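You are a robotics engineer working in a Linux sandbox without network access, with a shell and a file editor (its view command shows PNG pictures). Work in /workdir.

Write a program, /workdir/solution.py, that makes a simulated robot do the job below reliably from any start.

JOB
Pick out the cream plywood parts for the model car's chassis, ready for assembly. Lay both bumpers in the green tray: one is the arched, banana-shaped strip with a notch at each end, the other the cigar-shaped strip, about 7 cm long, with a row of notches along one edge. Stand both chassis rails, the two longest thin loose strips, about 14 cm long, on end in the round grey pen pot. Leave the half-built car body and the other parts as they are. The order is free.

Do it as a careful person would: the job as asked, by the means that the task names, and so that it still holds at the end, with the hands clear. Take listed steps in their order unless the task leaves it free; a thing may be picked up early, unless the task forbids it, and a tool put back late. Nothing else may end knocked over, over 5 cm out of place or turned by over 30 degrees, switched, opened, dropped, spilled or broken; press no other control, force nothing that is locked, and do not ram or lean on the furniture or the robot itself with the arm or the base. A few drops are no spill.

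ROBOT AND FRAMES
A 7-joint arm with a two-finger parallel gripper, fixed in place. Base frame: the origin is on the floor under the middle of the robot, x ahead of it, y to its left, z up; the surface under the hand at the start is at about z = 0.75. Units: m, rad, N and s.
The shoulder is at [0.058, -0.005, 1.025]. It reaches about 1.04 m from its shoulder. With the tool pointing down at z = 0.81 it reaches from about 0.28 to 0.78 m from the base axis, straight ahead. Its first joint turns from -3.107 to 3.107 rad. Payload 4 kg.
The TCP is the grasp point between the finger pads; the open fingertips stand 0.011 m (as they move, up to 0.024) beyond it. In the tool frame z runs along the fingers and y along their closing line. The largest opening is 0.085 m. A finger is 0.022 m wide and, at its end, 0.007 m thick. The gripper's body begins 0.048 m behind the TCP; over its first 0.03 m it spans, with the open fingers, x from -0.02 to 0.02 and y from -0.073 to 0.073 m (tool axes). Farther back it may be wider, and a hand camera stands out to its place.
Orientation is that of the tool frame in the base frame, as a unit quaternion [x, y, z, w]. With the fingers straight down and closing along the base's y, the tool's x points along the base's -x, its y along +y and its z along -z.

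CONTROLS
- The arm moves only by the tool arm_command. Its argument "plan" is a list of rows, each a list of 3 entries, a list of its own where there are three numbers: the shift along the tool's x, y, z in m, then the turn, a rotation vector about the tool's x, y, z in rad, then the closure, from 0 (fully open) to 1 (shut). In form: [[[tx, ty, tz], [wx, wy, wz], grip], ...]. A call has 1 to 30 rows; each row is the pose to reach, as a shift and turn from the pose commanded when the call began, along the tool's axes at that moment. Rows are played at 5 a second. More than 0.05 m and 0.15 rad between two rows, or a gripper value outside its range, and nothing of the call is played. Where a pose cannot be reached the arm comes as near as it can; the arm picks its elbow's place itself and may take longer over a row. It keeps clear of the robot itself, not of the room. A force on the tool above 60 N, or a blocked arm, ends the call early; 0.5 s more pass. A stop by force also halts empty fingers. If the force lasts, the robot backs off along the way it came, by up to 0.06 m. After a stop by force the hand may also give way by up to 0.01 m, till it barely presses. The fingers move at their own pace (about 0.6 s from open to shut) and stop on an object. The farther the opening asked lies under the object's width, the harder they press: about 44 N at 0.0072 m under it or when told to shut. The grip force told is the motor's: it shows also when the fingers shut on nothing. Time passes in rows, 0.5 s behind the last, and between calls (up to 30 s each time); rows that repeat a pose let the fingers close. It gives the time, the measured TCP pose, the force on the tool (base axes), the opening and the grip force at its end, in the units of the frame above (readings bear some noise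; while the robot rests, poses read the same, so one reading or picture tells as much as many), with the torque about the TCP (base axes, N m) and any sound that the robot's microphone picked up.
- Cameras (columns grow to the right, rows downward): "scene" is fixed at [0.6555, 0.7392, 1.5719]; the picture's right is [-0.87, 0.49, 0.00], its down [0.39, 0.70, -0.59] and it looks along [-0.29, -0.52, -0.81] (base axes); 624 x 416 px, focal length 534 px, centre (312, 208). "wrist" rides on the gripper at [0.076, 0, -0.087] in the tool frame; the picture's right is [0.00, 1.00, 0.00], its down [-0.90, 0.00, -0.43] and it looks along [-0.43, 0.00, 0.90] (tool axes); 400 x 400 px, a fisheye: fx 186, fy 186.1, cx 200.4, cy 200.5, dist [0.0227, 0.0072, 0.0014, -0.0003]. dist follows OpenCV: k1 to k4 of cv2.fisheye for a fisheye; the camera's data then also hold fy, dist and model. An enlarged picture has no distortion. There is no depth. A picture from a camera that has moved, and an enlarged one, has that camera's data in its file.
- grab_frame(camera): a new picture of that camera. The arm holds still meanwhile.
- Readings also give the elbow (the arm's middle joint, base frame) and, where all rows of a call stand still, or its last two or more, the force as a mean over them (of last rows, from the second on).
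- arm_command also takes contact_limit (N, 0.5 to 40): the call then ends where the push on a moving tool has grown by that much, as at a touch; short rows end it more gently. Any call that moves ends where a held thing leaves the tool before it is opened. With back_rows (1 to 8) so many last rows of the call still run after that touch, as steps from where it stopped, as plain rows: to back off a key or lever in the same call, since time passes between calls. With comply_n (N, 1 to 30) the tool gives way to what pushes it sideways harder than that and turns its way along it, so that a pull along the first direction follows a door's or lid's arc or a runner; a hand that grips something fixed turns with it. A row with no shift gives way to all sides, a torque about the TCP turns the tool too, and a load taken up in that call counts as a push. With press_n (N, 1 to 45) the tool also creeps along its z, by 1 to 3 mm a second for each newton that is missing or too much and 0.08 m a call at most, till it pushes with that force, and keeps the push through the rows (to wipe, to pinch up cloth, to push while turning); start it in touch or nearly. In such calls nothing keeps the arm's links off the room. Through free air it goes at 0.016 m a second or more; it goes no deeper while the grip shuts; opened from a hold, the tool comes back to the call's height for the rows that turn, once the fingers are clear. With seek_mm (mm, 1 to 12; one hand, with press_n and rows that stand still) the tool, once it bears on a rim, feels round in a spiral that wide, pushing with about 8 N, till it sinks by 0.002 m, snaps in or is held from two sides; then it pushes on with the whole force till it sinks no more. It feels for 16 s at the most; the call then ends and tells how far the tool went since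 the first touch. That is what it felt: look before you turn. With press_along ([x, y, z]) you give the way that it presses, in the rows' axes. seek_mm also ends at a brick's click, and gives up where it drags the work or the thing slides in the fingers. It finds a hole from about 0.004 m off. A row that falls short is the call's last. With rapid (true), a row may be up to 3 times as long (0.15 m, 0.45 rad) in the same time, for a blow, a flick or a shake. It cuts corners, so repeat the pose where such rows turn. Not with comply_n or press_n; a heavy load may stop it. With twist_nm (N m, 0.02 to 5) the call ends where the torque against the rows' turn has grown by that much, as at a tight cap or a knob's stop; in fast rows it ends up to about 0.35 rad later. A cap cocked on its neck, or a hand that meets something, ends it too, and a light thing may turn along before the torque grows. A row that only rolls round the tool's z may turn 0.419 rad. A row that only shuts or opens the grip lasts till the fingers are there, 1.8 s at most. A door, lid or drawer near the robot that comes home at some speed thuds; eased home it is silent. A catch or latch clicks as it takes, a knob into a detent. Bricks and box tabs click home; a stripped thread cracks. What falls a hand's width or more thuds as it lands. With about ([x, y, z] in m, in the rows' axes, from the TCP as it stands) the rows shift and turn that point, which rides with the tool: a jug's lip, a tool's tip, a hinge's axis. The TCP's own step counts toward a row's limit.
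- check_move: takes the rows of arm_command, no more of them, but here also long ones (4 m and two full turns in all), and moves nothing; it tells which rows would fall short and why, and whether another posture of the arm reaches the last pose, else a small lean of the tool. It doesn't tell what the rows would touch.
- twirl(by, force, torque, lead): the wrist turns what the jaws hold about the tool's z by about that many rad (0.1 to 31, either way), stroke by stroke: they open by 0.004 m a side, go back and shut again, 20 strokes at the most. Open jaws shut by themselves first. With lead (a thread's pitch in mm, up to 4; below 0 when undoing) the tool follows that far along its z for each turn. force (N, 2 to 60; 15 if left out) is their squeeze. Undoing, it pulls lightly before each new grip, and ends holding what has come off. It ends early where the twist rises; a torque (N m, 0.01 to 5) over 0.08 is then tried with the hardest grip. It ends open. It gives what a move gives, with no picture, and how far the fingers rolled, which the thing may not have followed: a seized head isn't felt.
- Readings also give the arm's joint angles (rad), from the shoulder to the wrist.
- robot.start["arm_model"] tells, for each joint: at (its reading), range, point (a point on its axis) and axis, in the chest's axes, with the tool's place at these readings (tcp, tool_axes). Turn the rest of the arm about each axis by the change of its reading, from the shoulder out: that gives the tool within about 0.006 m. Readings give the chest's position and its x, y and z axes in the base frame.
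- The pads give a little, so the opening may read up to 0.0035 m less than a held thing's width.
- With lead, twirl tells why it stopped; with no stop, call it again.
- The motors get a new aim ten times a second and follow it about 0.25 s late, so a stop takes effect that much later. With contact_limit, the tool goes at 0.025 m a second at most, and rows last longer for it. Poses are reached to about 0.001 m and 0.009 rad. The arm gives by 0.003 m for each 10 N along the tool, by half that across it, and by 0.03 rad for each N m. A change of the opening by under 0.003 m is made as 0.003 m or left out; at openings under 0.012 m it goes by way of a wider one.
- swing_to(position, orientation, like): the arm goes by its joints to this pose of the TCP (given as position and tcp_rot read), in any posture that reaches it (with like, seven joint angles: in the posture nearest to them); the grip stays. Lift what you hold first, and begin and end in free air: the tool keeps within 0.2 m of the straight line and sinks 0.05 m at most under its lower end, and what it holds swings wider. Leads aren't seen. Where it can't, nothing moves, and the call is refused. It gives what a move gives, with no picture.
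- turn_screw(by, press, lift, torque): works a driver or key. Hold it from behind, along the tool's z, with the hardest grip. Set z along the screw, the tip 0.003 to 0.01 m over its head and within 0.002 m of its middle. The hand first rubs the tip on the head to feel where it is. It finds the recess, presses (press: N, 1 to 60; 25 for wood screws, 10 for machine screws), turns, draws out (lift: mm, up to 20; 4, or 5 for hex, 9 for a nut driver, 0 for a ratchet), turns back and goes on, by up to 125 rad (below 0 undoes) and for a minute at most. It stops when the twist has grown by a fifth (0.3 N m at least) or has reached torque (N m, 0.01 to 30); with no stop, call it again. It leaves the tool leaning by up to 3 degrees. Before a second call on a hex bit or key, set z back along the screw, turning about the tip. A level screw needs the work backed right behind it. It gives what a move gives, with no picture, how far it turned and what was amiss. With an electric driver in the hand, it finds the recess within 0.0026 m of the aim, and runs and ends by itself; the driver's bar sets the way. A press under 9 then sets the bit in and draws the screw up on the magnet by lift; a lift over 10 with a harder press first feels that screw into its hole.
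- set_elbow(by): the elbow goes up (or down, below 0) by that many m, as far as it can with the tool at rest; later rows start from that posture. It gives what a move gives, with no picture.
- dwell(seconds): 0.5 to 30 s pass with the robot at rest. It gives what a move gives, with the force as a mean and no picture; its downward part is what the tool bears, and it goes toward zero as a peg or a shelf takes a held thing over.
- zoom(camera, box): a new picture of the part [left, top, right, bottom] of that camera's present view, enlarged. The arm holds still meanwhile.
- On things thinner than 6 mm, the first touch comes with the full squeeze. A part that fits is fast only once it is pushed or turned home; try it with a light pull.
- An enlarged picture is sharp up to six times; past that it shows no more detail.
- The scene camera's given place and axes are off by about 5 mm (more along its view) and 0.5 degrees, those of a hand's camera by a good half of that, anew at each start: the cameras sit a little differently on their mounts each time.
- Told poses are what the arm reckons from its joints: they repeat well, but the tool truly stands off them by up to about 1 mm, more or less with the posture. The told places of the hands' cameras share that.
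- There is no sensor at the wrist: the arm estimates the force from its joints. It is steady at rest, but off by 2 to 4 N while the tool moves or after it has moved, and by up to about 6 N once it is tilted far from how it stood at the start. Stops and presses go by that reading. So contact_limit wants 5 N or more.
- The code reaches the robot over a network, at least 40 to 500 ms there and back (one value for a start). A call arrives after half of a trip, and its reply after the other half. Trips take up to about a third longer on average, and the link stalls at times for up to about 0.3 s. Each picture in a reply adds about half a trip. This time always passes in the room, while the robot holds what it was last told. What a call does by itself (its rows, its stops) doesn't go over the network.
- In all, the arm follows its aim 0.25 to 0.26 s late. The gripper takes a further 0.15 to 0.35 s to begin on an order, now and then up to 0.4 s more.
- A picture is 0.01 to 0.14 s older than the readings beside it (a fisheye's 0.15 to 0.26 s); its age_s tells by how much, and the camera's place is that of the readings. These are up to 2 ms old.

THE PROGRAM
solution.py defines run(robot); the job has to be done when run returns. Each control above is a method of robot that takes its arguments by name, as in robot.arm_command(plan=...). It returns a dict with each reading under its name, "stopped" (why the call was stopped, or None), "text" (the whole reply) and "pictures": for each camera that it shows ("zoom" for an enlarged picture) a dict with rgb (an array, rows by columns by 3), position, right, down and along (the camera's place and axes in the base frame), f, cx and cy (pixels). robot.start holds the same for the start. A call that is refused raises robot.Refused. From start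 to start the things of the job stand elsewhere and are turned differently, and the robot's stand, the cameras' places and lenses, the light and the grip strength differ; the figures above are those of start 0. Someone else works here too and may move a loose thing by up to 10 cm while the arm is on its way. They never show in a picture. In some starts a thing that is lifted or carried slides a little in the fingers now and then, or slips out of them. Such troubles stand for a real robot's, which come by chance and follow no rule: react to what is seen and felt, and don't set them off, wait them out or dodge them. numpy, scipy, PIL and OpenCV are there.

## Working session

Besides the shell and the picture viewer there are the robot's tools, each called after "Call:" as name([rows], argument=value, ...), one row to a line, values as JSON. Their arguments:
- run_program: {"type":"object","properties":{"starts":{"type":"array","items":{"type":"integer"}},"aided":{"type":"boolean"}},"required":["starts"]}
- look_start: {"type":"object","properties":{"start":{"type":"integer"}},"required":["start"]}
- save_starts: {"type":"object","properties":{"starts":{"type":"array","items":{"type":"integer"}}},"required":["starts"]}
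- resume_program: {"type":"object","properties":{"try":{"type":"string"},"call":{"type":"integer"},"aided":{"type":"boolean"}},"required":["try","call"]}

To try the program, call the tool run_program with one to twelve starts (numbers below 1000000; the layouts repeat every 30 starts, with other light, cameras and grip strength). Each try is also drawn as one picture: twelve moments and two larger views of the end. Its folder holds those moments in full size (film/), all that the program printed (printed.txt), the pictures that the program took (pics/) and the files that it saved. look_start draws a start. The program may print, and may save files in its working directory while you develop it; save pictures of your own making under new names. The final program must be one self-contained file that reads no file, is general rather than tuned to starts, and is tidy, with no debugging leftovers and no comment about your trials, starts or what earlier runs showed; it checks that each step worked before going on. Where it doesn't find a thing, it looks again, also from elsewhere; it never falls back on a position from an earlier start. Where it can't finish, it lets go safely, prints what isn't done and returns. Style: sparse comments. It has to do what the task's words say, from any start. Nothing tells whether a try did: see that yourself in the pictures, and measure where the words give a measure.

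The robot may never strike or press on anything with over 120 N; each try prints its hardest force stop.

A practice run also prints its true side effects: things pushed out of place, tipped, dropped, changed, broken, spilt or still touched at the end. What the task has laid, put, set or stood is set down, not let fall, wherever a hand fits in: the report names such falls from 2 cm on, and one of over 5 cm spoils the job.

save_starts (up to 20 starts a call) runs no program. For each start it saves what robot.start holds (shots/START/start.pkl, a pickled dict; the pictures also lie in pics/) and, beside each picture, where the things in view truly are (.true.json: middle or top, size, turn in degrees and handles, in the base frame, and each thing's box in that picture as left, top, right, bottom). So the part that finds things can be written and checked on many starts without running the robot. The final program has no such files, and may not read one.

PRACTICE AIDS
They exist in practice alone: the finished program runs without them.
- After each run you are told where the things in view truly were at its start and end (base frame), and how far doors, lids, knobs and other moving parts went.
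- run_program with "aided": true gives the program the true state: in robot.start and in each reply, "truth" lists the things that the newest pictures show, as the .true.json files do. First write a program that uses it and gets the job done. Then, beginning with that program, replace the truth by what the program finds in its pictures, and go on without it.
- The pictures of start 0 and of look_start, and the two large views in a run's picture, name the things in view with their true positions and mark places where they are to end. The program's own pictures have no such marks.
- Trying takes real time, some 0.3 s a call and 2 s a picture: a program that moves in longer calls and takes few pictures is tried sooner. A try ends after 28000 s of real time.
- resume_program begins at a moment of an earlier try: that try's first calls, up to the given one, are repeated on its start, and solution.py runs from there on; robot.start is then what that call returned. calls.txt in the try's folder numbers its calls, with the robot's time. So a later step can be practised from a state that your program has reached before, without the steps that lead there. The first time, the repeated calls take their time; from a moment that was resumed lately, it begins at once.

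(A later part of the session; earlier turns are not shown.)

```bash
cd /workdir; wc -l src/*; cat src/a_head.py src/b_vision.py
```

```text
  211 src/a_head.py
  380 src/b_vision.py
  251 src/c_arm.py
  660 src/d_job.py
 1502 total
"""Lay the model car's two bumpers in the green tray and stand its two rails in the pen pot."""
from dataclasses import dataclass, replace
from functools import lru_cache
from itertools import product

import cv2
import numpy as np
from scipy import ndimage
from scipy.optimize import minimize
from scipy.spatial.transform import Rotation

TABLE = 0.75
PLY = 0.003
FACE = TABLE + PLY
TRAY_HALF = np.array([0.065, 0.045])
TRAY_WALL = 0.003
TRAY_FLOOR = TABLE + 0.0015
TRAY_TOP = TABLE + 0.016
POT_RADIUS = 0.04
POT_FLOOR = TABLE + 0.003
POT_TOP = TABLE + 0.098
CLUTTER_TOP = TABLE + 0.085
REACH = 0.95
FULL_GAP = 0.085
PAD_HALF = 0.011
PAD_THICK = 0.007
UP = np.array([0.0, 0.0, 1.0])

# Outlines of the plywood parts: x, y in mm about the middle of the bounding box.
RAIL_OUTLINE = [
    68.5, -6.5, 39.2, -6.5, 39.2, 0.5, 35.8, 0.5, 35.8, -6.5, -52.9, -6.5, -52.9, 0.6, -56.3, 0.6,
    -56.3, -6.5, -66.6, -6.5, -68.5, -1.6, -67.2, 2.4, -65.2, 4.7, -62.8, 5.9, -58.4, 6.5,
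    -50.7, 6.5, -45.6, 5.9, -40.7, 4.2, -30.3, 3.5, -30.3, -1.5, -26.9, -1.5, -26.9, 3.5,
    -24.4, 3.5, -19.1, 1.6, 8.2, 1.6, 9.3, 3.5, 10.8, 3.5, 10.8, -1.5, 14.2, -1.5, 14.2, 3.5,
    21.5, 3.5, 27.5, 5.8, 31.1, 6.4, 41.7, 6.5, 47.7, 5.7, 55.8, 3.6, 68.5, 3.5, 68.5, 0.2,
    63.4, 0.2, 63.4, -3.2, 68.5, -3.2]
CIGAR_OUTLINE = [
    -35.6, -3.0, -35.5, 4.7, -26.5, 6.5, -16.9, 7.6, 2.8, 8.3, 21.2, 6.9, 34.3, 4.5, 35.6, -4.3,
    31.6, -5.3, 31.6, -1.4, 28.2, -1.4, 28.2, -5.9, 14.5, -7.8, 14.5, -3.5, 11.1, -3.5,
    11.1, -8.0, -4.6, -8.3, -11.0, -7.8, -11.0, -3.1, -14.4, -3.1, -14.4, -7.4, -27.6, -4.7,
    -27.6, 0.3, -31.0, 0.3, -31.0, -3.9]
BANANA_OUTLINE = [
    31.5, -10.5, 28.7, -10.5, 28.7, -5.2, 25.4, -5.2, 25.4, -10.5, 20.7, -10.5, 20.4, -8.8,
    19.3, -7.8, 15.5, -6.0, 8.3, -4.6, 0.2, -4.0, -8.1, -4.3, -14.6, -5.5, -19.0, -7.6,
    -20.4, -10.5, -24.2, -10.5, -24.2, -5.3, -27.6, -5.3, -27.6, -10.5, -31.5, -10.5,
    -31.1, -2.3, -30.4, 1.0, -28.0, 4.8, -25.5, 6.8, -21.9, 8.3, -14.2, 9.6, -2.9, 10.5,
    8.0, 10.5, 17.5, 9.8, 25.2, 8.1, 29.0, 5.4, 30.7, 1.1]


# ---------------------------------------------------------------- geometry

def unit(v):
    return v / np.linalg.norm(v, axis=-1, keepdims=True)


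def wrap(angle):
    return (angle + np.pi) % (2 * np.pi) - np.pi


def heading(yaw):
    return np.array([np.cos(yaw), np.sin(yaw), 0.0])


def turn(vector):
    return cv2.Rodrigues(np.asarray(vector, float))[0]


def turn_of(matrix):
    return Rotation.from_matrix(matrix).as_rotvec()


def at_height(xy, z):
    xy = np.asarray(xy, float)[..., :2]
    return np.concatenate([xy, np.full(xy.shape[:-1] + (1,), z)], -1)


def circle(count):
    a = np.arange(count) * 2 * np.pi / count
    return np.stack([np.cos(a), np.sin(a), 0 * a], 1)


def ramp(x, zero, one):
    return np.clip((x - zero) / (one - zero), 0, 1)


def polish(score, start, steps):
    """The nearest maximum of a score: (parameters, value)."""
    start, steps = np.asarray(start, float), np.asarray(steps, float)
    n = len(start)
    best = minimize(lambda v: -score(start + v * steps), np.zeros(n), method="Nelder-Mead",
                    options={"initial_simplex": np.vstack([np.zeros(n), np.eye(n)]),
                             "xatol": 0.03, "fatol": 1e-4, "maxfev": 90 * n})
    return start + best.x * steps, -best.fun


def peaks(score, count, spacing):
    """The (row, column) of the highest places of a map, some way apart."""
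    score = score.astype(np.float32)
    for _ in range(count):
        row, col = np.unravel_index(np.argmax(score), score.shape)
        yield row, col
        cv2.circle(score, (int(col), int(row)), int(spacing), -9, -1)


class Shape:
    """A flat part's outline, with probe points on both sides of it."""

    def __init__(self, name, outline):
        self.name = name
        corners = np.array(outline, np.float32).reshape(-1, 2)
        self.corners = corners.astype(float) / 1000
        self.length = np.ptp(self.corners[:, 0])
        sides = np.roll(self.corners, -1, 0) - self.corners
        counts = (np.linalg.norm(sides, axis=1) / 0.001).astype(int) + 1
        self.edge = np.vstack([a + side * (np.arange(n)[:, None] + 0.5) / n
                               for a, side, n in zip(self.corners, sides, counts)])
        outward = np.sign(cv2.contourArea(corners, oriented=True)) * unit(sides)[:, ::-1] * [1, -1]
        self.normals = np.repeat(outward, counts, 0)
        low, high = corners.min(0) - 4, corners.max(0) + 4
        grid = np.array(list(product(np.arange(low[0], high[0], 0.73),
                                     np.arange(low[1], high[1], 0.47))))
        self.depth = np.array([cv2.pointPolygonTest(corners, tuple(p), True) for p in grid]) / 1000
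        self.probes = grid / 1000


RAIL = Shape("chassis rail", RAIL_OUTLINE)
CIGAR = Shape("cigar-shaped bumper", CIGAR_OUTLINE)
BANANA = Shape("banana-shaped bumper", BANANA_OUTLINE)


@dataclass
class Part:
    """A shape in space; the columns of axes run along it, across it and off its upper face."""
    shape: Shape
    centre: np.ndarray
    axes: np.ndarray
    score: float = 0.0

    @property
    def yaw(self):
        return np.arctan2(self.axes[1, 0], self.axes[0, 0])

    @property
    def raised(self):
        return self.centre[2] > FACE + 0.001

    def points(self, local):
        return self.centre + local @ self.axes[:, :2].T

    def outline(self):
        return self.points(self.shape.edge)

    def ends(self):
        return self.points(np.array([[-0.5, 0], [0.5, 0]]) * self.shape.length)

    def foot(self):
        return min(self.ends(), key=lambda end: end[2])

    def surroundings(self, share):
        return self.outline() + share * (self.outline() - self.centre)

    def moved(self, rotation, shift):
        return replace(self, centre=rotation @ self.centre + shift, axes=rotation @ self.axes)


def lying(shape, centre, yaw, mirror, score=0.0):
    axes = np.column_stack([heading(yaw), mirror * heading(yaw + np.pi / 2), UP])
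    return Part(shape, centre, axes, score)


@dataclass
class Tray:
    centre: np.ndarray
    yaw: float
    score: float = 0.0

    def points(self, local, z):
        return at_height(self.centre, z) + at_height(local, 0) @ turn(self.yaw * UP).T

    def room(self, points):
        """How far points lie inside the walls."""
        local = (at_height(points, 0) - at_height(self.centre, 0)) @ turn(self.yaw * UP)
        return (TRAY_HALF - TRAY_WALL - np.abs(local[..., :2])).min(-1)

    def walls(self):
        corners = TRAY_HALF * np.array([[1, 1], [-1, 1], [-1, -1], [1, -1]])
        ring = np.vstack([np.linspace(a, b, 40) for a, b in zip(corners, np.roll(corners, 1, 0))])
        inner = ring * (1 - TRAY_WALL / TRAY_HALF)
        return np.vstack([self.points(r, z) for r in (ring, inner)
                          for z in (TABLE + 0.008, TRAY_TOP)])


class Grid:
    """A raster over the table: columns along x, rows along y."""

    def __init__(self, low, high, step):
        self.low, self.step = np.asarray(low, float)[:2], step
        size = np.maximum(np.ceil((np.asarray(high)[:2] - self.low) / step).astype(int), 8)
        self.xy = self.low + step * np.stack(np.meshgrid(np.arange(size[0]), np.arange(size[1])), -1)
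        self.shape = self.xy.shape[:2]

    @classmethod
    def around(cls, centre, half, step):
        return cls(centre[:2] - half, centre[:2] + half, step)

    def fill(self, polygon):
        mask = np.zeros(self.shape, np.uint8)
        cells = np.round((polygon[:, :2] - self.low) / self.step).astype(np.int32)
        return cv2.fillPoly(mask, [cells], 1) > 0


# ---------------------------------------------------------------- vision

class View:
    """A picture, its camera, and how much each pixel looks like each material."""

    def __init__(self, picture, shift=0.0, tool=None):
        self.camera, self.tool = picture, tool
        self.eye = np.array(picture["position"], float) + shift
        self.axes = np.array([picture["right"], picture["down"], picture["along"]], float)
        self.rgb = np.asarray(picture["rgb"], np.float32)[..., :3]
        self.hidden = np.zeros(self.rgb.shape[:2], np.uint8)
        red, green, blue = cv2.split(cv2.GaussianBlur(self.rgb, (0, 0), 0.6) + 1)
        self.blue = (red < 0.55 * blue) & (green < 0.9 * blue) & (blue > 75)
        red0, green0, blue0 = self.table_colour()
        lit = (red - red0) / np.maximum(blue0 - red0, 30)
        self.cream = ramp(lit, 0.2, 0.7) * ramp(blue / red, 0.45, 0.6)
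        self.green = ramp(green / np.maximum(red, blue), 1.05, 1.25) * ramp(green, 10, 25)
        self.neutral = ramp(red / blue, 0.4, 0.8) * ramp(red / blue, 1.5, 1.25) * (1 - self.green)
        self.grey = self.neutral * ramp(green / green0, 0.35, 0.55) * ramp(green / green0, 1.65, 1.35)
        self.bare = ((red / blue < red0 / blue0 + 0.2) & (green < 0.95 * blue)
                     & (blue > 0.45 * blue0)).astype(np.float32)

    def table_colour(self):
        """The blue top's colour near each pixel: the reference for light and colour cast."""
        height, width = self.blue.shape
        weight = self.blue.astype(np.float32)
        stack = cv2.resize(np.dstack([self.rgb * weight[..., None], weight]),
                           (width // 8, height // 8), interpolation=cv2.INTER_AREA)
        stack = (cv2.GaussianBlur(stack, (0, 0), 2) + 0.02 * cv2.GaussianBlur(stack, (0, 0), 8)
                 + 1e-4 * np.float32([40, 120, 200, 1]))
        return cv2.split(cv2.resize(stack[..., :3] / stack[..., 3:], (width, height)) + 1)

    def pixels(self, points):
        c = self.camera
        x, y, z = np.moveaxis((points - self.eye) @ self.axes.T, -1, 0)
        if c.get("model") == "fisheye":
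            r = np.hypot(x, y) + 1e-9
            t = np.arctan2(r, z)
            scale = t * np.polyval(list(c["dist"][::-1]) + [1], t * t) / r
            ahead = t < 1.1
        else:
            scale, ahead = 1 / np.maximum(z, 1e-3), z > 1e-3
        uv = np.stack([c["cx"] + c["f"] * x * scale, c["cy"] + c.get("fy", c["f"]) * y * scale], -1)
        return np.where(ahead[..., None], uv, -1e4).astype(np.float32)

    def sample(self, layer, points):
        uv = self.pixels(points).reshape(-1, 2) - 0.5
        block = np.resize(uv, (len(uv) // 256 + 1, 256, 2))
        values = cv2.remap(layer, block, None, cv2.INTER_LINEAR).reshape(-1, *layer.shape[2:])
        return values[:len(uv)].reshape(points.shape[:-1] + layer.shape[2:])

    def top(self, layer, grid, z):
        return self.sample(layer, at_height(grid.xy, z))

    def sees(self, points):
        """Whether points are in the picture and, for the wrist camera, short of the fingers."""
        uv = self.pixels(points)
        seen = np.all((uv > 1) & (uv < np.array(self.blue.shape[::-1]) - 1), -1)
        if self.tool is not None:
            ray = (points - self.eye) @ self.tool
            seen &= ray[..., 0] > -0.56 * ray[..., 2]
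        return seen & (self.sample(self.hidden, points) == 0)

    def hide(self, corners):
        """Count what lies behind a convex body as unseen."""
        hull = cv2.convexHull(self.pixels(corners).astype(np.int32))
        cv2.fillPoly(self.hidden, [hull], 1)
        cv2.polylines(self.hidden, [hull], True, 1, 5)

    def grain(self, point):
        """The size of a pixel at a point."""
        return np.linalg.norm(point - self.eye) / self.camera["f"]

    def onto(self, points, z):
        """Where the rays through points meet a level plane."""
        ray = points - self.eye
        return self.eye + ray * ((z - self.eye[2]) / np.minimum(ray[..., 2:], -1e-3))


def table_outline(views):
    grid = Grid.around(np.zeros(2), 1.3, 0.005)
    blue = np.any([v.top(v.blue.astype(np.float32), grid, TABLE) > 0.5 for v in views], 0)
    labels, count = ndimage.label(ndimage.binary_opening(blue, iterations=2))
    if not count:
        return REACH * circle(24)[:, :2]
    main = labels == np.argmax(np.bincount(labels.ravel())[1:]) + 1
    return cv2.convexHull(grid.xy[main].astype(np.float32))[:, 0].astype(float)


def probe(view, part, band):
    """The creaminess, and the depth inside the part, of the probes in view near its outline."""
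    near = np.abs(part.shape.depth) < band
    points = part.points(part.shape.probes[near])
    shown = view.sample(view.hidden, points) == 0
    shown |= shown.mean() < 0.5
    return view.sample(view.cream, points[shown]), part.shape.depth[near][shown]


def contrast(view, part, band):
    """1 where the picture is cream just inside the part's outline and not just outside it."""
    cream, depth = probe(view, part, band)
    return cream[depth > 0].mean() - cream[depth <= 0].mean()


def likeness(view, part):
    """The correlation of the picture with the part's outline, blurred as the camera would."""
    blur = 0.0003 + 0.9 * view.grain(part.centre)
    cream, depth = probe(view, part, min(0.0015 + 2 * blur, 0.004))
    return np.corrcoef(cream, np.tanh(depth / blur))[0, 1] if cream.std() > 0.05 else 0.0


def relief(view, part, band):
    """1 where a dark side or a shadow runs all round a cream part's outline."""
    edge, step = part.shape.edge, band / 2 * part.shape.normals
    inner, rim, outer = (np.log(view.sample(view.rgb, part.points(edge + k * step))[:, 0] + 10)
                         for k in (-1, 0.5, 1))
    fall = np.clip((inner - np.minimum(rim, outer)) / 0.12, -1, 1)
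    fall *= view.sample(view.cream, part.points(edge - step))
    shown = view.sees(part.points(edge))
    return fall[shown].sum() / max(shown.sum(), 0.6 * len(edge))


def refine(view, part, measure, bands):
    """Refine a level part's place and turn, and its height by its apparent size."""
    def posed(v):
        centre = view.onto(part.centre + [v[0], v[1], 0], part.centre[2] + v[3])
        return replace(part, centre=centre, axes=turn(v[2] * UP) @ part.axes)

    def score(v):
        return measure(view, posed(v), band) - 150 * v[3] ** 2

    v = np.zeros(4)
    slides = np.array([np.r_[part.axes[:2, :2] @ offset, 0, 0]
                       for offset in product(np.arange(-0.008, 0.009, 0.002), (-0.003, 0, 0.003))])
    for band in bands:
        v, _ = polish(score, max(v + slides, key=score),
                      [band / 3, band / 3, 0.6 * band / part.shape.length, 0.002])
    return posed(v)


def fit_lying(view, part):
    best = refine(view, part, contrast, (0.004, max(0.0015, 2 * view.grain(part.centre))))
    return replace(best, score=likeness(view, best))


def fit_overlying(view, part):
    best = refine(view, part, relief, (0.004, 0.002))
    return replace(best, score=relief(view, best, 0.002) - 0.08)


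def correlate(layer, grid, offsets, weights):
    """At each cell of a grid, the weighted sum of a layer's values at some offsets."""
    cells = np.round(offsets / grid.step).astype(int)
    half = np.abs(cells).max()
    kernel = np.zeros((2 * half + 1, 2 * half + 1), np.float32)
    np.add.at(kernel, tuple(cells.T[::-1] + half), weights)
    return cv2.filter2D(layer, -1, kernel, borderType=cv2.BORDER_CONSTANT)


def find_parts(view, shape, grid, count, allowed=None):
    """The best places of a shape lying within a grid, best first."""
    cream = view.top(view.cream, grid, FACE)
    inside, ring = shape.depth > 0, (shape.depth < 0) & (shape.depth > -0.004)
    weight = inside / inside.sum() - ring / ring.sum()
    best, best_yaw = np.full(grid.shape, -9, np.float32), np.zeros(grid.shape)
    for yaw in np.arange(0, 2 * np.pi, 0.005 / shape.length):
        score = correlate(cream, grid, shape.probes @ turn(yaw * UP)[:2, :2].T, weight)
        best_yaw[score > best] = yaw
        best = np.maximum(best, score)
    if allowed is not None:
        best[~allowed] = -9
    found = []
    for cell in peaks(best, count, 0.4 * shape.length / grid.step):
        if best[cell] > 0.3:
            centre = at_height(grid.xy[cell], FACE)
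            fits = [fit_lying(view, lying(shape, centre, best_yaw[cell] + flip, mirror))
                    for flip, mirror in ((0, 1), (0, -1), (np.pi, 1), (np.pi, -1))]
            found.append(max(fits, key=lambda p: p.score))
    return sorted(found, key=lambda p: -p.score)


def find_overlying(view, shape, grid):
    """The best place of a shape that lies on other pale things and shows only by its relief."""
    z = FACE + PLY
    red = cv2.GaussianBlur(np.log(view.top(view.rgb, grid, z)[..., 0] + 10), (0, 0), 0.8)
    slopes = np.array(np.gradient(red)[::-1])
    slopes *= view.sees(at_height(grid.xy, z)) / (np.hypot(*slopes) + 0.03)
    found = []
    for yaw, mirror in product(np.arange(0, 2 * np.pi, 0.003 / shape.length), (1, -1)):
        axes = lying(shape, None, yaw, mirror).axes[:2, :2]
        score = sum(correlate(slope, grid, shape.edge @ axes.T, -weights)
                    for slope, weights in zip(slopes, axes @ shape.normals.T))
        cell = np.unravel_index(np.argmax(score), score.shape)
        found.append(lying(shape, at_height(grid.xy[cell], z), yaw, mirror, score[cell]))
    found.sort(key=lambda p: -p.score)
    return max((fit_overlying(view, part) for part in found[:6]), key=lambda p: p.score)


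def settled(view, part, z=FACE):
    """The part with its face at a likely height, unless it clearly lies higher."""
    if part.centre[2] > FACE + 0.007:
        return part
    return replace(part, centre=view.onto(part.centre, z))


def litter(view, part):
    """Points on the flat things round a part."""
    grid = Grid.around(part.centre, part.shape.length / 2 + 0.03, 0.001)
    z = part.centre[2]
    taken = (view.top(np.maximum(view.bare, view.green), grid, z) < 0.5) & view.sees(at_height(grid.xy, z))
    own = ndimage.binary_dilation(grid.fill(part.outline()), iterations=3)
    taken = ndimage.binary_opening(taken & ~own & (view.top(view.cream, grid, z) > 0.4))
    taken[::2, ::2] = taken[1::2, 1::2] = False
    return at_height(grid.xy[taken], z - 0.001)


def sharpness(view, part, span, pivot):
    """How well a part's outline, away from the fingers, runs along edges of a pale thing."""
    edge, step = part.shape.edge, span * part.shape.normals
    inner, outer = (view.sample(view.rgb, part.points(edge + k * step)) + 10 for k in (-1, 1))
    jump = ramp(np.abs(inner - outer).sum(1) / (inner + outer).sum(1), 0.01, 0.1)
    pale = ramp(inner[:, 0] / inner[:, 2], 0.6, 0.8) * ramp(inner[:, 1], 50, 80)
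    free = np.linalg.norm(part.points(edge) - pivot, axis=1) > 0.016
    return np.mean((jump * pale)[free])


def fit_held(view, part, pivot, axis):
    """The pose of a part in the fingers: it may have slid, or swung about their axis."""
    def posed(v):
        rotation = turn(v[1] * axis) @ turn(v[3] * part.axes[:, 2])
        slid = replace(part, centre=part.points(np.array([v[0], v[2]])))
        return slid.moved(rotation, pivot - rotation @ pivot)

    def score(v, span):
        return sharpness(view, posed(v), span, pivot) - 0.05 * abs(v[1]) - abs(v[0])

    starts = product(np.arange(-0.021, 0.022, 0.003), np.arange(-0.9, 0.91, 0.075), [0], [-0.03, 0, 0.03])
    fits = []
    for v in [np.zeros(4)] + sorted(starts, key=lambda v: -score(v, 0.0016))[:4]:
        for span in (0.0016, 0.0008):
            v, value = polish(lambda v: score(v, span), v, [span, 0.03, span / 2, 0.012])
        fits.append((value, v))
    value, v = max(fits, key=lambda fit: fit[0])
    return replace(posed(v), score=value)


def camera_offset(wide, narrow, gaps, tcp):
    """The wrist camera's offset on its mount, from its view of the pads at two openings."""
    change = np.abs(wide.rgb - narrow.rgb).sum(-1) / (wide.rgb.sum(-1) + narrow.rgb.sum(-1) + 60)
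    change = ramp(cv2.GaussianBlur(change, (0, 0), 0.7), 0.04, 0.16)
    inside, outside = [], []
    for gap, side, depth in product(gaps, (1, -1), (0.0003, 0.0008, 0.0016)):
        tip, y = tip_length(gap), gap / 2
        edges = [([PAD_HALF, y + 0.001, tip], [PAD_HALF, y + 0.005, tip], [0.7, 0, 0.7], 10),
                 ([0.008, y, tip], [-0.008, y, tip], [0, -1, 0], 8),
                 ([-PAD_HALF, y, tip - 0.004], [-PAD_HALF, y, tip - 0.012], [0, -1, 0], 4)]
        for a, b, out, count in edges:
            line, step = np.linspace(a, b, count), depth * np.array(out)
            inside.append((line - step) * [1, side, 1])
            outside.append((line + step) * [1, side, 1])
    inside, outside = np.vstack(inside), np.vstack(outside)

    def score(offset):
        a, b = (wide.sample(change, tcp + (points - offset) @ wide.tool.T) for points in (inside, outside))
        return a.mean() - b.mean()

    steps = np.arange(-0.009, 0.0091, 0.0015)
    return polish(score, max(product(steps, repeat=3), key=lambda v: score(np.array(v))), [0.0007] * 3)


def find_tray(view, grid, allowed):
    green = (view.top(view.green, grid, TRAY_TOP - 0.008) > 0.5) & allowed
    labels, count = ndimage.label(ndimage.binary_closing(green, iterations=2))
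    sizes = np.bincount(labels.ravel())[1:] * grid.step ** 2
    if not count or sizes.max() < 0.003:
        return None
    (x, y), (a, b), angle = cv2.minAreaRect(grid.xy[labels == np.argmax(sizes) + 1].astype(np.float32))
    patch = Grid.around(np.array([x, y]), 0.13, 0.001)
    # Bare table speaks against the tray; whatever lies in it or hides it says nothing.
    green = view.top(view.green, patch, TRAY_TOP) > 0.5
    bare = (view.top(view.bare, patch, TRAY_TOP) > 0.5) & ~green
    corners = TRAY_HALF * np.array([[1, 1], [-1, 1], [-1, -1], [1, -1]])

    def silhouette(v, grown=0.0):
        tray, ring = Tray(v[:2], v[2]), corners + grown * np.sign(corners)
        points = np.vstack([tray.points(ring, TRAY_TOP), view.onto(tray.points(ring, TABLE), TRAY_TOP)])
        return patch.fill(cv2.convexHull(points[:, :2].astype(np.float32))[:, 0])

    def score(v):
        return sum(green[mask].sum() - bare[mask].sum()
                   for mask in (silhouette(v, grown) for grown in (-0.002, 0, 0.002))) / 3e4

    yaw = np.radians(angle) + (np.pi / 2 if b > a else 0)
    v, _ = max((polish(score, [x, y, yaw + k * np.pi / 2], [0.006, 0.006, 0.08]) for k in (0, 1)),
               key=lambda result: result[1])
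    core = silhouette(v, -0.004)
    fringe = silhouette(v, 0.012) & ~silhouette(v, 0.004)
    if bare[core].mean() > 0.04 or green[fringe].mean() > 0.08 or green[core].mean() < 0.35:
        return None
    return Tray(v[:2], v[2], green[core].mean())


def pot_likeness(view, xy):
    """Evidence for the pot at xy: a grey floor with an edge, and a rim that stands out."""
    ring = circle(48)

    def across(points):
        """Outward directions, square to the line of sight."""
        normal = unit(np.cross(np.cross(UP, ring), points - view.eye))
        return normal * np.sign((normal * ring).sum(1, keepdims=True))

    def mean(values, points):
        seen = view.sees(points)
        return values[seen].sum() / max(seen.sum(), 0.7 * len(seen))

    base = at_height(xy, POT_FLOOR)
    disc = np.vstack([base + r * ring for r in (0.012, 0.024, 0.033)])
    floor = mean(view.sample(view.grey, disc), disc)
    foot = base + (POT_RADIUS - 0.001) * ring
    rim = at_height(xy, POT_TOP - 0.003) + (POT_RADIUS - 0.001) * ring
    edge = ridge = 0.0
    for span in (0.004, 0.008):
        step = span * across(foot)
        edge += mean(view.sample(view.grey, foot - step) - view.sample(view.grey, foot + step), foot) / 2
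        step = (span + 0.002) * across(rim)
        inner, middle, outer = (view.sample(view.rgb, rim + k * step) for k in (-1, 0, 1))
        jump = np.minimum(np.abs(middle - inner).sum(1), np.abs(middle - outer).sum(1))
        ridge += mean(ramp(jump / (middle.sum(1) + 30), 0.02, 0.2) * view.sample(view.neutral, rim), rim) / 2
    return floor * (edge + 2 * ridge)


def find_pot(view, grid, allowed):
    """The likeliest place of the pot, and its score."""
    r = np.hypot(*np.mgrid[-0.055:0.0551:grid.step, -0.055:0.0551:grid.step])
    disc, ring = r < 0.037, (r > 0.043) & (r < 0.055)
    kernel = (disc / disc.sum() - 0.7 * ring / ring.sum()).astype(np.float32)
    grey = view.top(view.grey, grid, POT_FLOOR) * view.sees(at_height(grid.xy, POT_FLOOR))
    score = cv2.filter2D(grey.astype(np.float32), -1, kernel, borderType=cv2.BORDER_CONSTANT)
    score[~allowed] = -9
    shifts = 0.004 * np.array(list(product(range(-3, 4), repeat=2)))
    fits = []
    for cell in peaks(score, 3, 0.03 / grid.step):
        if score[cell] > 0.15:
            start = max(grid.xy[cell] + shifts, key=lambda xy: pot_likeness(view, xy))
            fits.append(polish(lambda xy: pot_likeness(view, xy), start, [0.002, 0.002]))
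    return max(fits, key=lambda fit: fit[1], default=(np.zeros(2), 0.0))


def find_standing(view, pot):
    """Rails that lean in the pot, seen from above, each as its (foot, top)."""
    feet = Grid.around(pot, 0.036, 0.004).xy.reshape(-1, 2)
    feet = at_height(feet[np.linalg.norm(feet - pot[:2], axis=1) < 0.036], POT_FLOOR)
    rests = at_height(pot, POT_TOP) + (POT_RADIUS - 0.005) * circle(72)
    feet, rests = np.repeat(feet, len(rests), 0), np.tile(rests, (len(feet), 1))
    ways = unit(rests - feet)
    lines = feet[:, None] + ways[:, None] * np.linspace(0.02, RAIL.length - 0.006, 20)[:, None]
    side = 0.011 * unit(np.cross(ways, rests - view.eye))[:, None]
    grain = view.grain(rests[0])
    red, _, blue = cv2.split(cv2.GaussianBlur(view.rgb, (0, 0), 0.0012 / grain) + 1)
    bright, warm = (layer / np.percentile(view.sample(layer, feet[::72]), 35)
                    for layer in (red, red / blue))
    # Plywood is brighter or warmer than the pot's floor, and less blue than what lies round that.
    inner = np.maximum(ramp(bright, 1.2, 1.45) * ramp(warm, 0.8, 0.9),
                       ramp(warm, 1.12, 1.25) * ramp(bright, 0.5, 0.8))
    outer = np.maximum(inner, ramp(warm, 0.85, 1.0))
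    outside = np.linalg.norm(view.onto(lines, POT_FLOOR)[..., :2] - pot, axis=-1) > POT_RADIUS + 0.008
    middle, left, right = (np.where(outside, view.sample(outer, points), view.sample(inner, points))
                           for points in (lines, lines - side, lines + side))
    steps = np.linalg.norm(np.gradient(view.pixels(lines), axis=1), axis=-1) * grain
    evidence = (middle * (1 - 0.45 * (left + right)) - 0.3) * steps * np.where(outside, 1, 0.6)
    found = []
    while len(found) < 2 and evidence.sum(1).max() > 0.0105:
        best = np.argmax(evidence.sum(1))
        found.append((feet[best], feet[best] + RAIL.length * ways[best]))
        ends = view.pixels(np.array(found[-1])).astype(int)
        taken = cv2.line(np.zeros_like(red), tuple(ends[0]), tuple(ends[1]), 1, int(0.024 / grain))
        evidence[(view.sample(taken, lines) > 0.5) & (evidence > 0)] = 0
    return found
```

```bash
cd /workdir; cat src/c_arm.py; cat dev/build.sh; cat dev/wrap.py
```

```text
# ---------------------------------------------------------------- arm

class Mishap(Exception):
    """A step did not go as planned."""


@dataclass
class Pose:
    """A TCP pose: tool x heads along yaw (not wrapped), tilt swings the fingers that way."""
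    p: np.ndarray
    yaw: float
    tilt: float = 0.0
    lean: float = 0.0

    @property
    def R(self):
        return turn(self.yaw * UP) @ turn([self.lean, 0, 0]) @ turn([0, -self.tilt, 0]) * [1, -1, -1]

    def shifted(self, by):
        return replace(self, p=self.p + by)

    def unwound(self, roll=0.0):
        """The same pose, with the yaw that leaves the last joint nearest to a given roll."""
        ahead = np.arctan2(self.p[1], self.p[0]) + roll
        return replace(self, yaw=ahead + wrap(self.yaw - ahead))

    def carry(self, part):
        """A part given in the tool frame, in the base frame."""
        return part.moved(self.R, self.p)

    def take(self, part):
        return part.moved(self.R.T, -self.R.T @ self.p)


def between(poses, step, swing):
    """Poses along straight legs, at most step and swing apart; the first is left out."""
    path = []
    for a, b in zip(poses, poses[1:]):
        u, v = (np.r_[pose.p, pose.yaw, pose.tilt, pose.lean] for pose in (a, b))
        count = max(np.linalg.norm(v[:3] - u[:3]) / step, np.linalg.norm(v[3:] - u[3:]) / swing, 1)
        path += [Pose(w[:3], *w[3:]) for w in np.linspace(u, v, int(np.ceil(count)) + 1)[1:]]
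    return path


def tip_length(gap):
    """How far the fingertips stand beyond the TCP; they swing on links as they close."""
    return np.sqrt(0.0575 ** 2 - (gap / 2 - 0.0055) ** 2) - 0.033


def tip_corners(gap):
    y = gap / 2 + PAD_THICK
    return np.array(list(product((-PAD_HALF, PAD_HALF), (-y, y), [tip_length(gap)])))


def box_distance(points, low, high):
    out = np.maximum(low - points, points - high)
    return np.linalg.norm(np.maximum(out, 0), axis=-1) + np.minimum(out.max(-1), 0)


def hand_boxes(gap):
    """The +y half of the hand as boxes in the tool frame, from the pad back to the wrist."""
    tip, y = tip_length(gap), gap / 2
    return np.array([
        [[-PAD_HALF, y, tip - 0.038], [PAD_HALF, y + PAD_THICK, tip]],
        [[-PAD_HALF, y, tip - 0.045], [PAD_HALF, y + 0.013, tip - 0.007]],
        [[-0.015, 0, tip - 0.055], [0.015, y + 0.026, tip - 0.036]],
        [[-0.019, 0, -0.047], [0.019, y + 0.041, -0.028]],
        [[-0.020, 0, -0.100], [0.020, min(y + 0.055, 0.075), -0.047]],
        [[-0.055, 0, -0.122], [0.098, 0.018, -0.081]],
        [[-0.038, 0, -0.330], [0.038, 0.038, -0.098]],
        [[0.030, 0, -0.175], [0.078, 0.047, -0.133]]])


def clearance(pose, gap, obstacles, load=None):
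    """The distance, up to 0.03 m, from the hand and what it holds to a cloud of points."""
    boxes, tip = hand_boxes(gap), tip_length(gap)
    local = (obstacles - pose.p) @ pose.R
    local = local[(np.abs(local[:, 1]) < 0.105) & (np.abs(local[:, 0] - 0.03) < 0.15)]
    folded = np.column_stack([local[:, 0], np.abs(local[:, 1]), local[:, 2]])
    least = box_distance(folded[folded[:, 2] < tip + 0.03, None], boxes[:, 0], boxes[:, 1]).min(initial=0.03)
    if load is not None:
        half = load.shape.corners.max(0)
        inside = box_distance((local - load.centre) @ load.axes, np.r_[-half, -PLY], np.r_[half, 0])
        least = min(least, inside.min(initial=0.03))
    return least


class Kinematics:
    def __init__(self, start):
        model = start["arm_model"]
        chest, origin = np.array(start["chest axes"]).T, np.array(start["chest position"])
        self.zero = np.array(model["at"])
        self.low, self.high = np.array(model["range"]).T
        self.points = np.array(model["point"]) @ chest.T + origin
        self.axes = unit(np.array(model["axis"]) @ chest.T)
        self.tcp = chest @ model["tcp"] + origin
        self.tool = Rotation.from_matrix(chest @ np.array(model["tool_axes"]).T).as_matrix()

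    def forward(self, q):
        R, t, points, axes = np.eye(3), np.zeros(3), [], []
        for point, axis, angle in zip(self.points, self.axes, q - self.zero):
            points.append(R @ point + t)
            axes.append(R @ axis)
            R = R @ turn(axis * angle)
            t = points[-1] - R @ point
        return R @ self.tcp + t, R @ self.tool, np.array(points), np.array(axes)

    def solve(self, pose, q):
        """Joint angles near q that reach a pose, or None."""
        goal = pose.R
        for _ in range(30):
            p, R, points, axes = self.forward(q)
            error = np.r_[pose.p - p, 0.3 * cv2.Rodrigues(goal @ R.T)[0].ravel()]
            if np.linalg.norm(error) < 5e-4:
                return q
            J = np.vstack([np.cross(axes, p - points).T, 0.3 * axes.T])
            change = J.T @ np.linalg.solve(J @ J.T + 1e-4 * np.eye(6), error)
            q = np.clip(q + change * min(1, 0.4 / np.abs(change).max()), self.low + 0.03, self.high - 0.03)
        return None

    def in_reach(self, pose):
        shoulder, elbow, wrist = self.points[[1, 3, 5]]
        span = np.linalg.norm(pose.p - pose.R[:, 2] * np.linalg.norm(self.tcp - wrist) - shoulder)
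        return 0.24 < span < np.linalg.norm(elbow - shoulder) + np.linalg.norm(wrist - elbow) - 0.003

    def drawn_in(self, pose):
        """The pose, moved towards the base as far as it takes to reach it."""
        poses = (pose.shifted(-by * unit(at_height(pose.p, 0))) for by in np.arange(0, 0.3, 0.01))
        return next(filter(self.in_reach, poses), pose)

    def upright(self, pose):
        """The elbow-up posture at a pose whose tool points about down."""
        ahead = np.arctan2(pose.p[1], pose.p[0] - self.points[0, 0])
        return self.solve(pose, np.array([ahead, 0.5, 0, 1.6, 0, 1.0, pose.yaw - ahead]))

    def strain(self, q):
        """A cost for joints near their ends, a stretched wrist or an elbow swung out."""
        room = np.minimum(q - self.low, self.high - q)
        return (ramp(room, 0.3, 0.03) ** 2).sum() + ramp(q[5], 0.45, 0.05) ** 2 + 0.5 * q[2] ** 2

    def trace(self, q, poses):
        """Follow legs between poses: the last posture (None if out of reach) and the worst strain."""
        worst = 0.0
        for pose in between(poses, 0.08, 0.3):
            q = self.solve(pose, q)
            if q is None:
                return None, np.inf
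            worst = max(worst, self.strain(q))
        return q, worst


class Arm:
    def __init__(self, robot):
        self.robot, self.kinematics = robot, Kinematics(robot.start)
        self.closure, self.load = 0.0, None
        self.read(robot.start)
        self.pose = self.measured

    def read(self, reply):
        self.q = np.array(reply["joint angles"])
        self.gap, self.squeeze = reply["finger_gap"], reply["grasp_force"]
        yaw, lean, tilt = Rotation.from_matrix(
            Rotation.from_quat(reply["tcp_rot"]).as_matrix() * [1, -1, -1]).as_euler("ZXY")
        self.measured = Pose(np.array(reply["position"]), yaw, -tilt, lean).unwound(self.q[6])

    def settle(self):
        self.read(self.robot.dwell(seconds=0.8))

    def rows(self, path):
        R, rows, last = self.pose.R, [], np.zeros(3)
        for pose in path:
            spin = turn_of(R.T @ pose.R)
            if np.linalg.norm(spin - last) > np.pi:
                spin -= 2 * np.pi * unit(spin)
            rows.append([((pose.p - self.pose.p) @ R).tolist(), spin.tolist(), self.closure])
            last = spin
        return rows

    def can_follow(self, poses):
        path = between([self.pose] + poses, 0.3, 0.7)[:30]
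        try:
            return not self.robot.check_move(plan=self.rows(path)).get("would fall short")
        except self.robot.Refused:
            return True

    def play(self, path, **limits):
        """Returns why the rows were stopped, if they were."""
        reply = self.robot.arm_command(plan=self.rows(path), **limits)
        self.read(reply)
        self.pose = self.measured if reply["stopped"] else path[-1]
        if self.load is not None and (self.gap < 0.005 or "left the tool" in (reply["stopped"] or "")):
            self.load = None
            raise Mishap("the part slipped out of the fingers")
        return reply["stopped"]

    def go(self, *poses, step=0.035, **limits):
        path = between([self.pose, *poses], step, 0.1)
        for k in range(0, len(path), 24):
            stopped = self.play(path[k:k + 24], **limits)
            if stopped:
                raise Mishap(stopped)
        off, askew = self.measured.p - self.pose.p, turn_of(self.measured.R.T @ self.pose.R)
        if np.linalg.norm(off) > 0.005 or np.linalg.norm(askew) > 0.04:
            self.pose = self.measured
            raise Mishap("the arm fell short")

    def rise(self, height):
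        """Go straight up as far as the arm reaches, then up and inwards."""
        if self.pose.p[2] < height - 0.001:
            top = replace(self.pose, p=at_height(self.pose.p, height))
            straight = list(filter(self.kinematics.in_reach, between([self.pose, top], 0.01, 1)))
            self.go(*straight[-1:], self.kinematics.drawn_in(top))

    def touch(self, goal, early, late):
        """Feel straight down to a pose, slowly from early above it to late under it.

        Returns how far above the pose the touch came, or None.
        """
        for height, step, limit in ((early, 0.005, 10), (-late, 0.001, 5)):
            path = between([self.pose, goal.shifted(height * UP)], step, 0.1)
            for k in range(0, len(path), 30):
                if self.play(path[k:k + 30], contact_limit=limit):
                    self.pose = replace(goal, p=at_height(goal.p, self.measured.p[2]))
                    return self.measured.p[2] - goal.p[2]
        return None

    def grip(self, gap):
        self.closure = float(np.clip(1 - gap / FULL_GAP, 0, 1))
        self.play([self.pose])

    def release(self, gap):
        self.load = None
        self.grip(gap)
        if self.gap < gap - 0.003:
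            self.grip(gap)

    def swing(self, pose):
        """Go by the joints to the upright posture at a pose; False if that can't be done."""
        q = self.kinematics.upright(pose)
        if q is None:
            return False
        try:
            reply = self.robot.swing_to(position=pose.p.tolist(), like=q.tolist(),
                                        orientation=Rotation.from_matrix(pose.R).as_quat().tolist())
        except self.robot.Refused:
            return False
        self.read(reply)
        self.pose = self.measured if reply["stopped"] else pose.unwound(self.q[6])
        return not reply["stopped"]


#!/bin/bash
cd /workdir; cat src/a_head.py src/b_vision.py src/c_arm.py src/d_job.py > dev/sol.py
if [ "$1" = final ]; then cp dev/sol.py solution.py; else cat dev/sol.py dev/wrap.py > solution.py; fi
python3 -c "import ast;ast.parse(open('solution.py').read())"; wc -l solution.py; date


# ---- development wrapper
import pickle as _pickle, time as _time, traceback as _tb, functools as _ft
_plain_run = run
_lines = []
_say = print
def _note(*a): _lines.append(' '.join(str(x) for x in a))
class _Spy:
    def __init__(s, robot):
        s._r = robot; s.start = robot.start; s.Refused = robot.Refused; s.log = [('start', {}, robot.start)]
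    def __getattr__(s, name):
        f = getattr(s._r, name)
        def call(**kw):
            try: r = f(**kw)
            except s.Refused as e:
                _note('   REFUSED', name, e); s.log.append((name, kw, str(e))); raise
            s.log.append((name, kw, r)); n = len(s.log) - 1
            if 'position' in r:
                _note(f"   #{n} {name} rows={len(kw.get('plan', []))} t={r['t']} p={r['position']} F={r['ft_force']} gap={r['finger_gap']} g={r['grasp_force']} q={np.round(r['joint angles'], 2).tolist()}", ('STOP ' + r['stopped'][:90]) if r['stopped'] else '', r.get('sound', ''))
            elif name == 'check_move': _note(f'   #{n} check', r['text'].split('truth')[0][:200].strip())
            else: _note(f"   #{n} {name} {kw}")
            return r
        return call
def _fmt(v):
    if isinstance(v, Part): return f"<{v.shape.name[:6]} c={np.round(v.centre, 4).tolist()} yaw={np.degrees(v.yaw):.1f} pitch={np.degrees(np.arcsin(np.clip(v.axes[2, 0], -1, 1))):.1f} s={v.score:.3f}>"
    if isinstance(v, Shape): return v.name
    if isinstance(v, Pose): return f"<Pose {np.round(v.p, 4).tolist()} {np.degrees([v.yaw, v.tilt, v.lean]).round(1).tolist()}>"
    if isinstance(v, View): return 'view'
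    if isinstance(v, (list, tuple)): return '[' + ', '.join(_fmt(x) for x in v[:4]) + ']'
    if isinstance(v, np.ndarray): return str(np.round(v, 4).tolist()) if v.size < 8 else 'arr'
    if isinstance(v, float): return '%.4f' % v
    return str(v)
def _trace(f, name):
    @_ft.wraps(f)
    def g(*a, **k):
        t = _time.process_time(); r = f(*a, **k)
        _note(f" {name} -> {_fmt(r)} ({_time.process_time() - t:.1f}s)"); return r
    return g
def run(robot):
    spy = _Spy(robot); G = globals()
    def _both(*a): _note('>>', *a); _say(f'#{len(spy.log) - 1}', *a)
    G['print'] = _both
    for n in ('camera_offset', 'find_parts', 'find_tray', 'find_pot', 'fit_held', 'find_standing', 'find_overlying'): G[n] = _trace(G[n], n)
    for n in ('choose_grasp', 'route', 'stand', 'lay'): setattr(Job, n, _trace(getattr(Job, n), n))
    for n in ('find', 'confirm', 'count_standing'): setattr(Bench, n, _trace(getattr(Bench, n), n))
    Arm.touch = _trace(Arm.touch, 'touch')
    try: _plain_run(spy)
    except Exception: print(_tb.format_exc())
    finally:
        _pickle.dump(spy.log, open('log.pkl', 'wb')); print('cpu %.0f' % _time.process_time()); open('trace.txt', 'w').write('\n'.join(_lines))
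```

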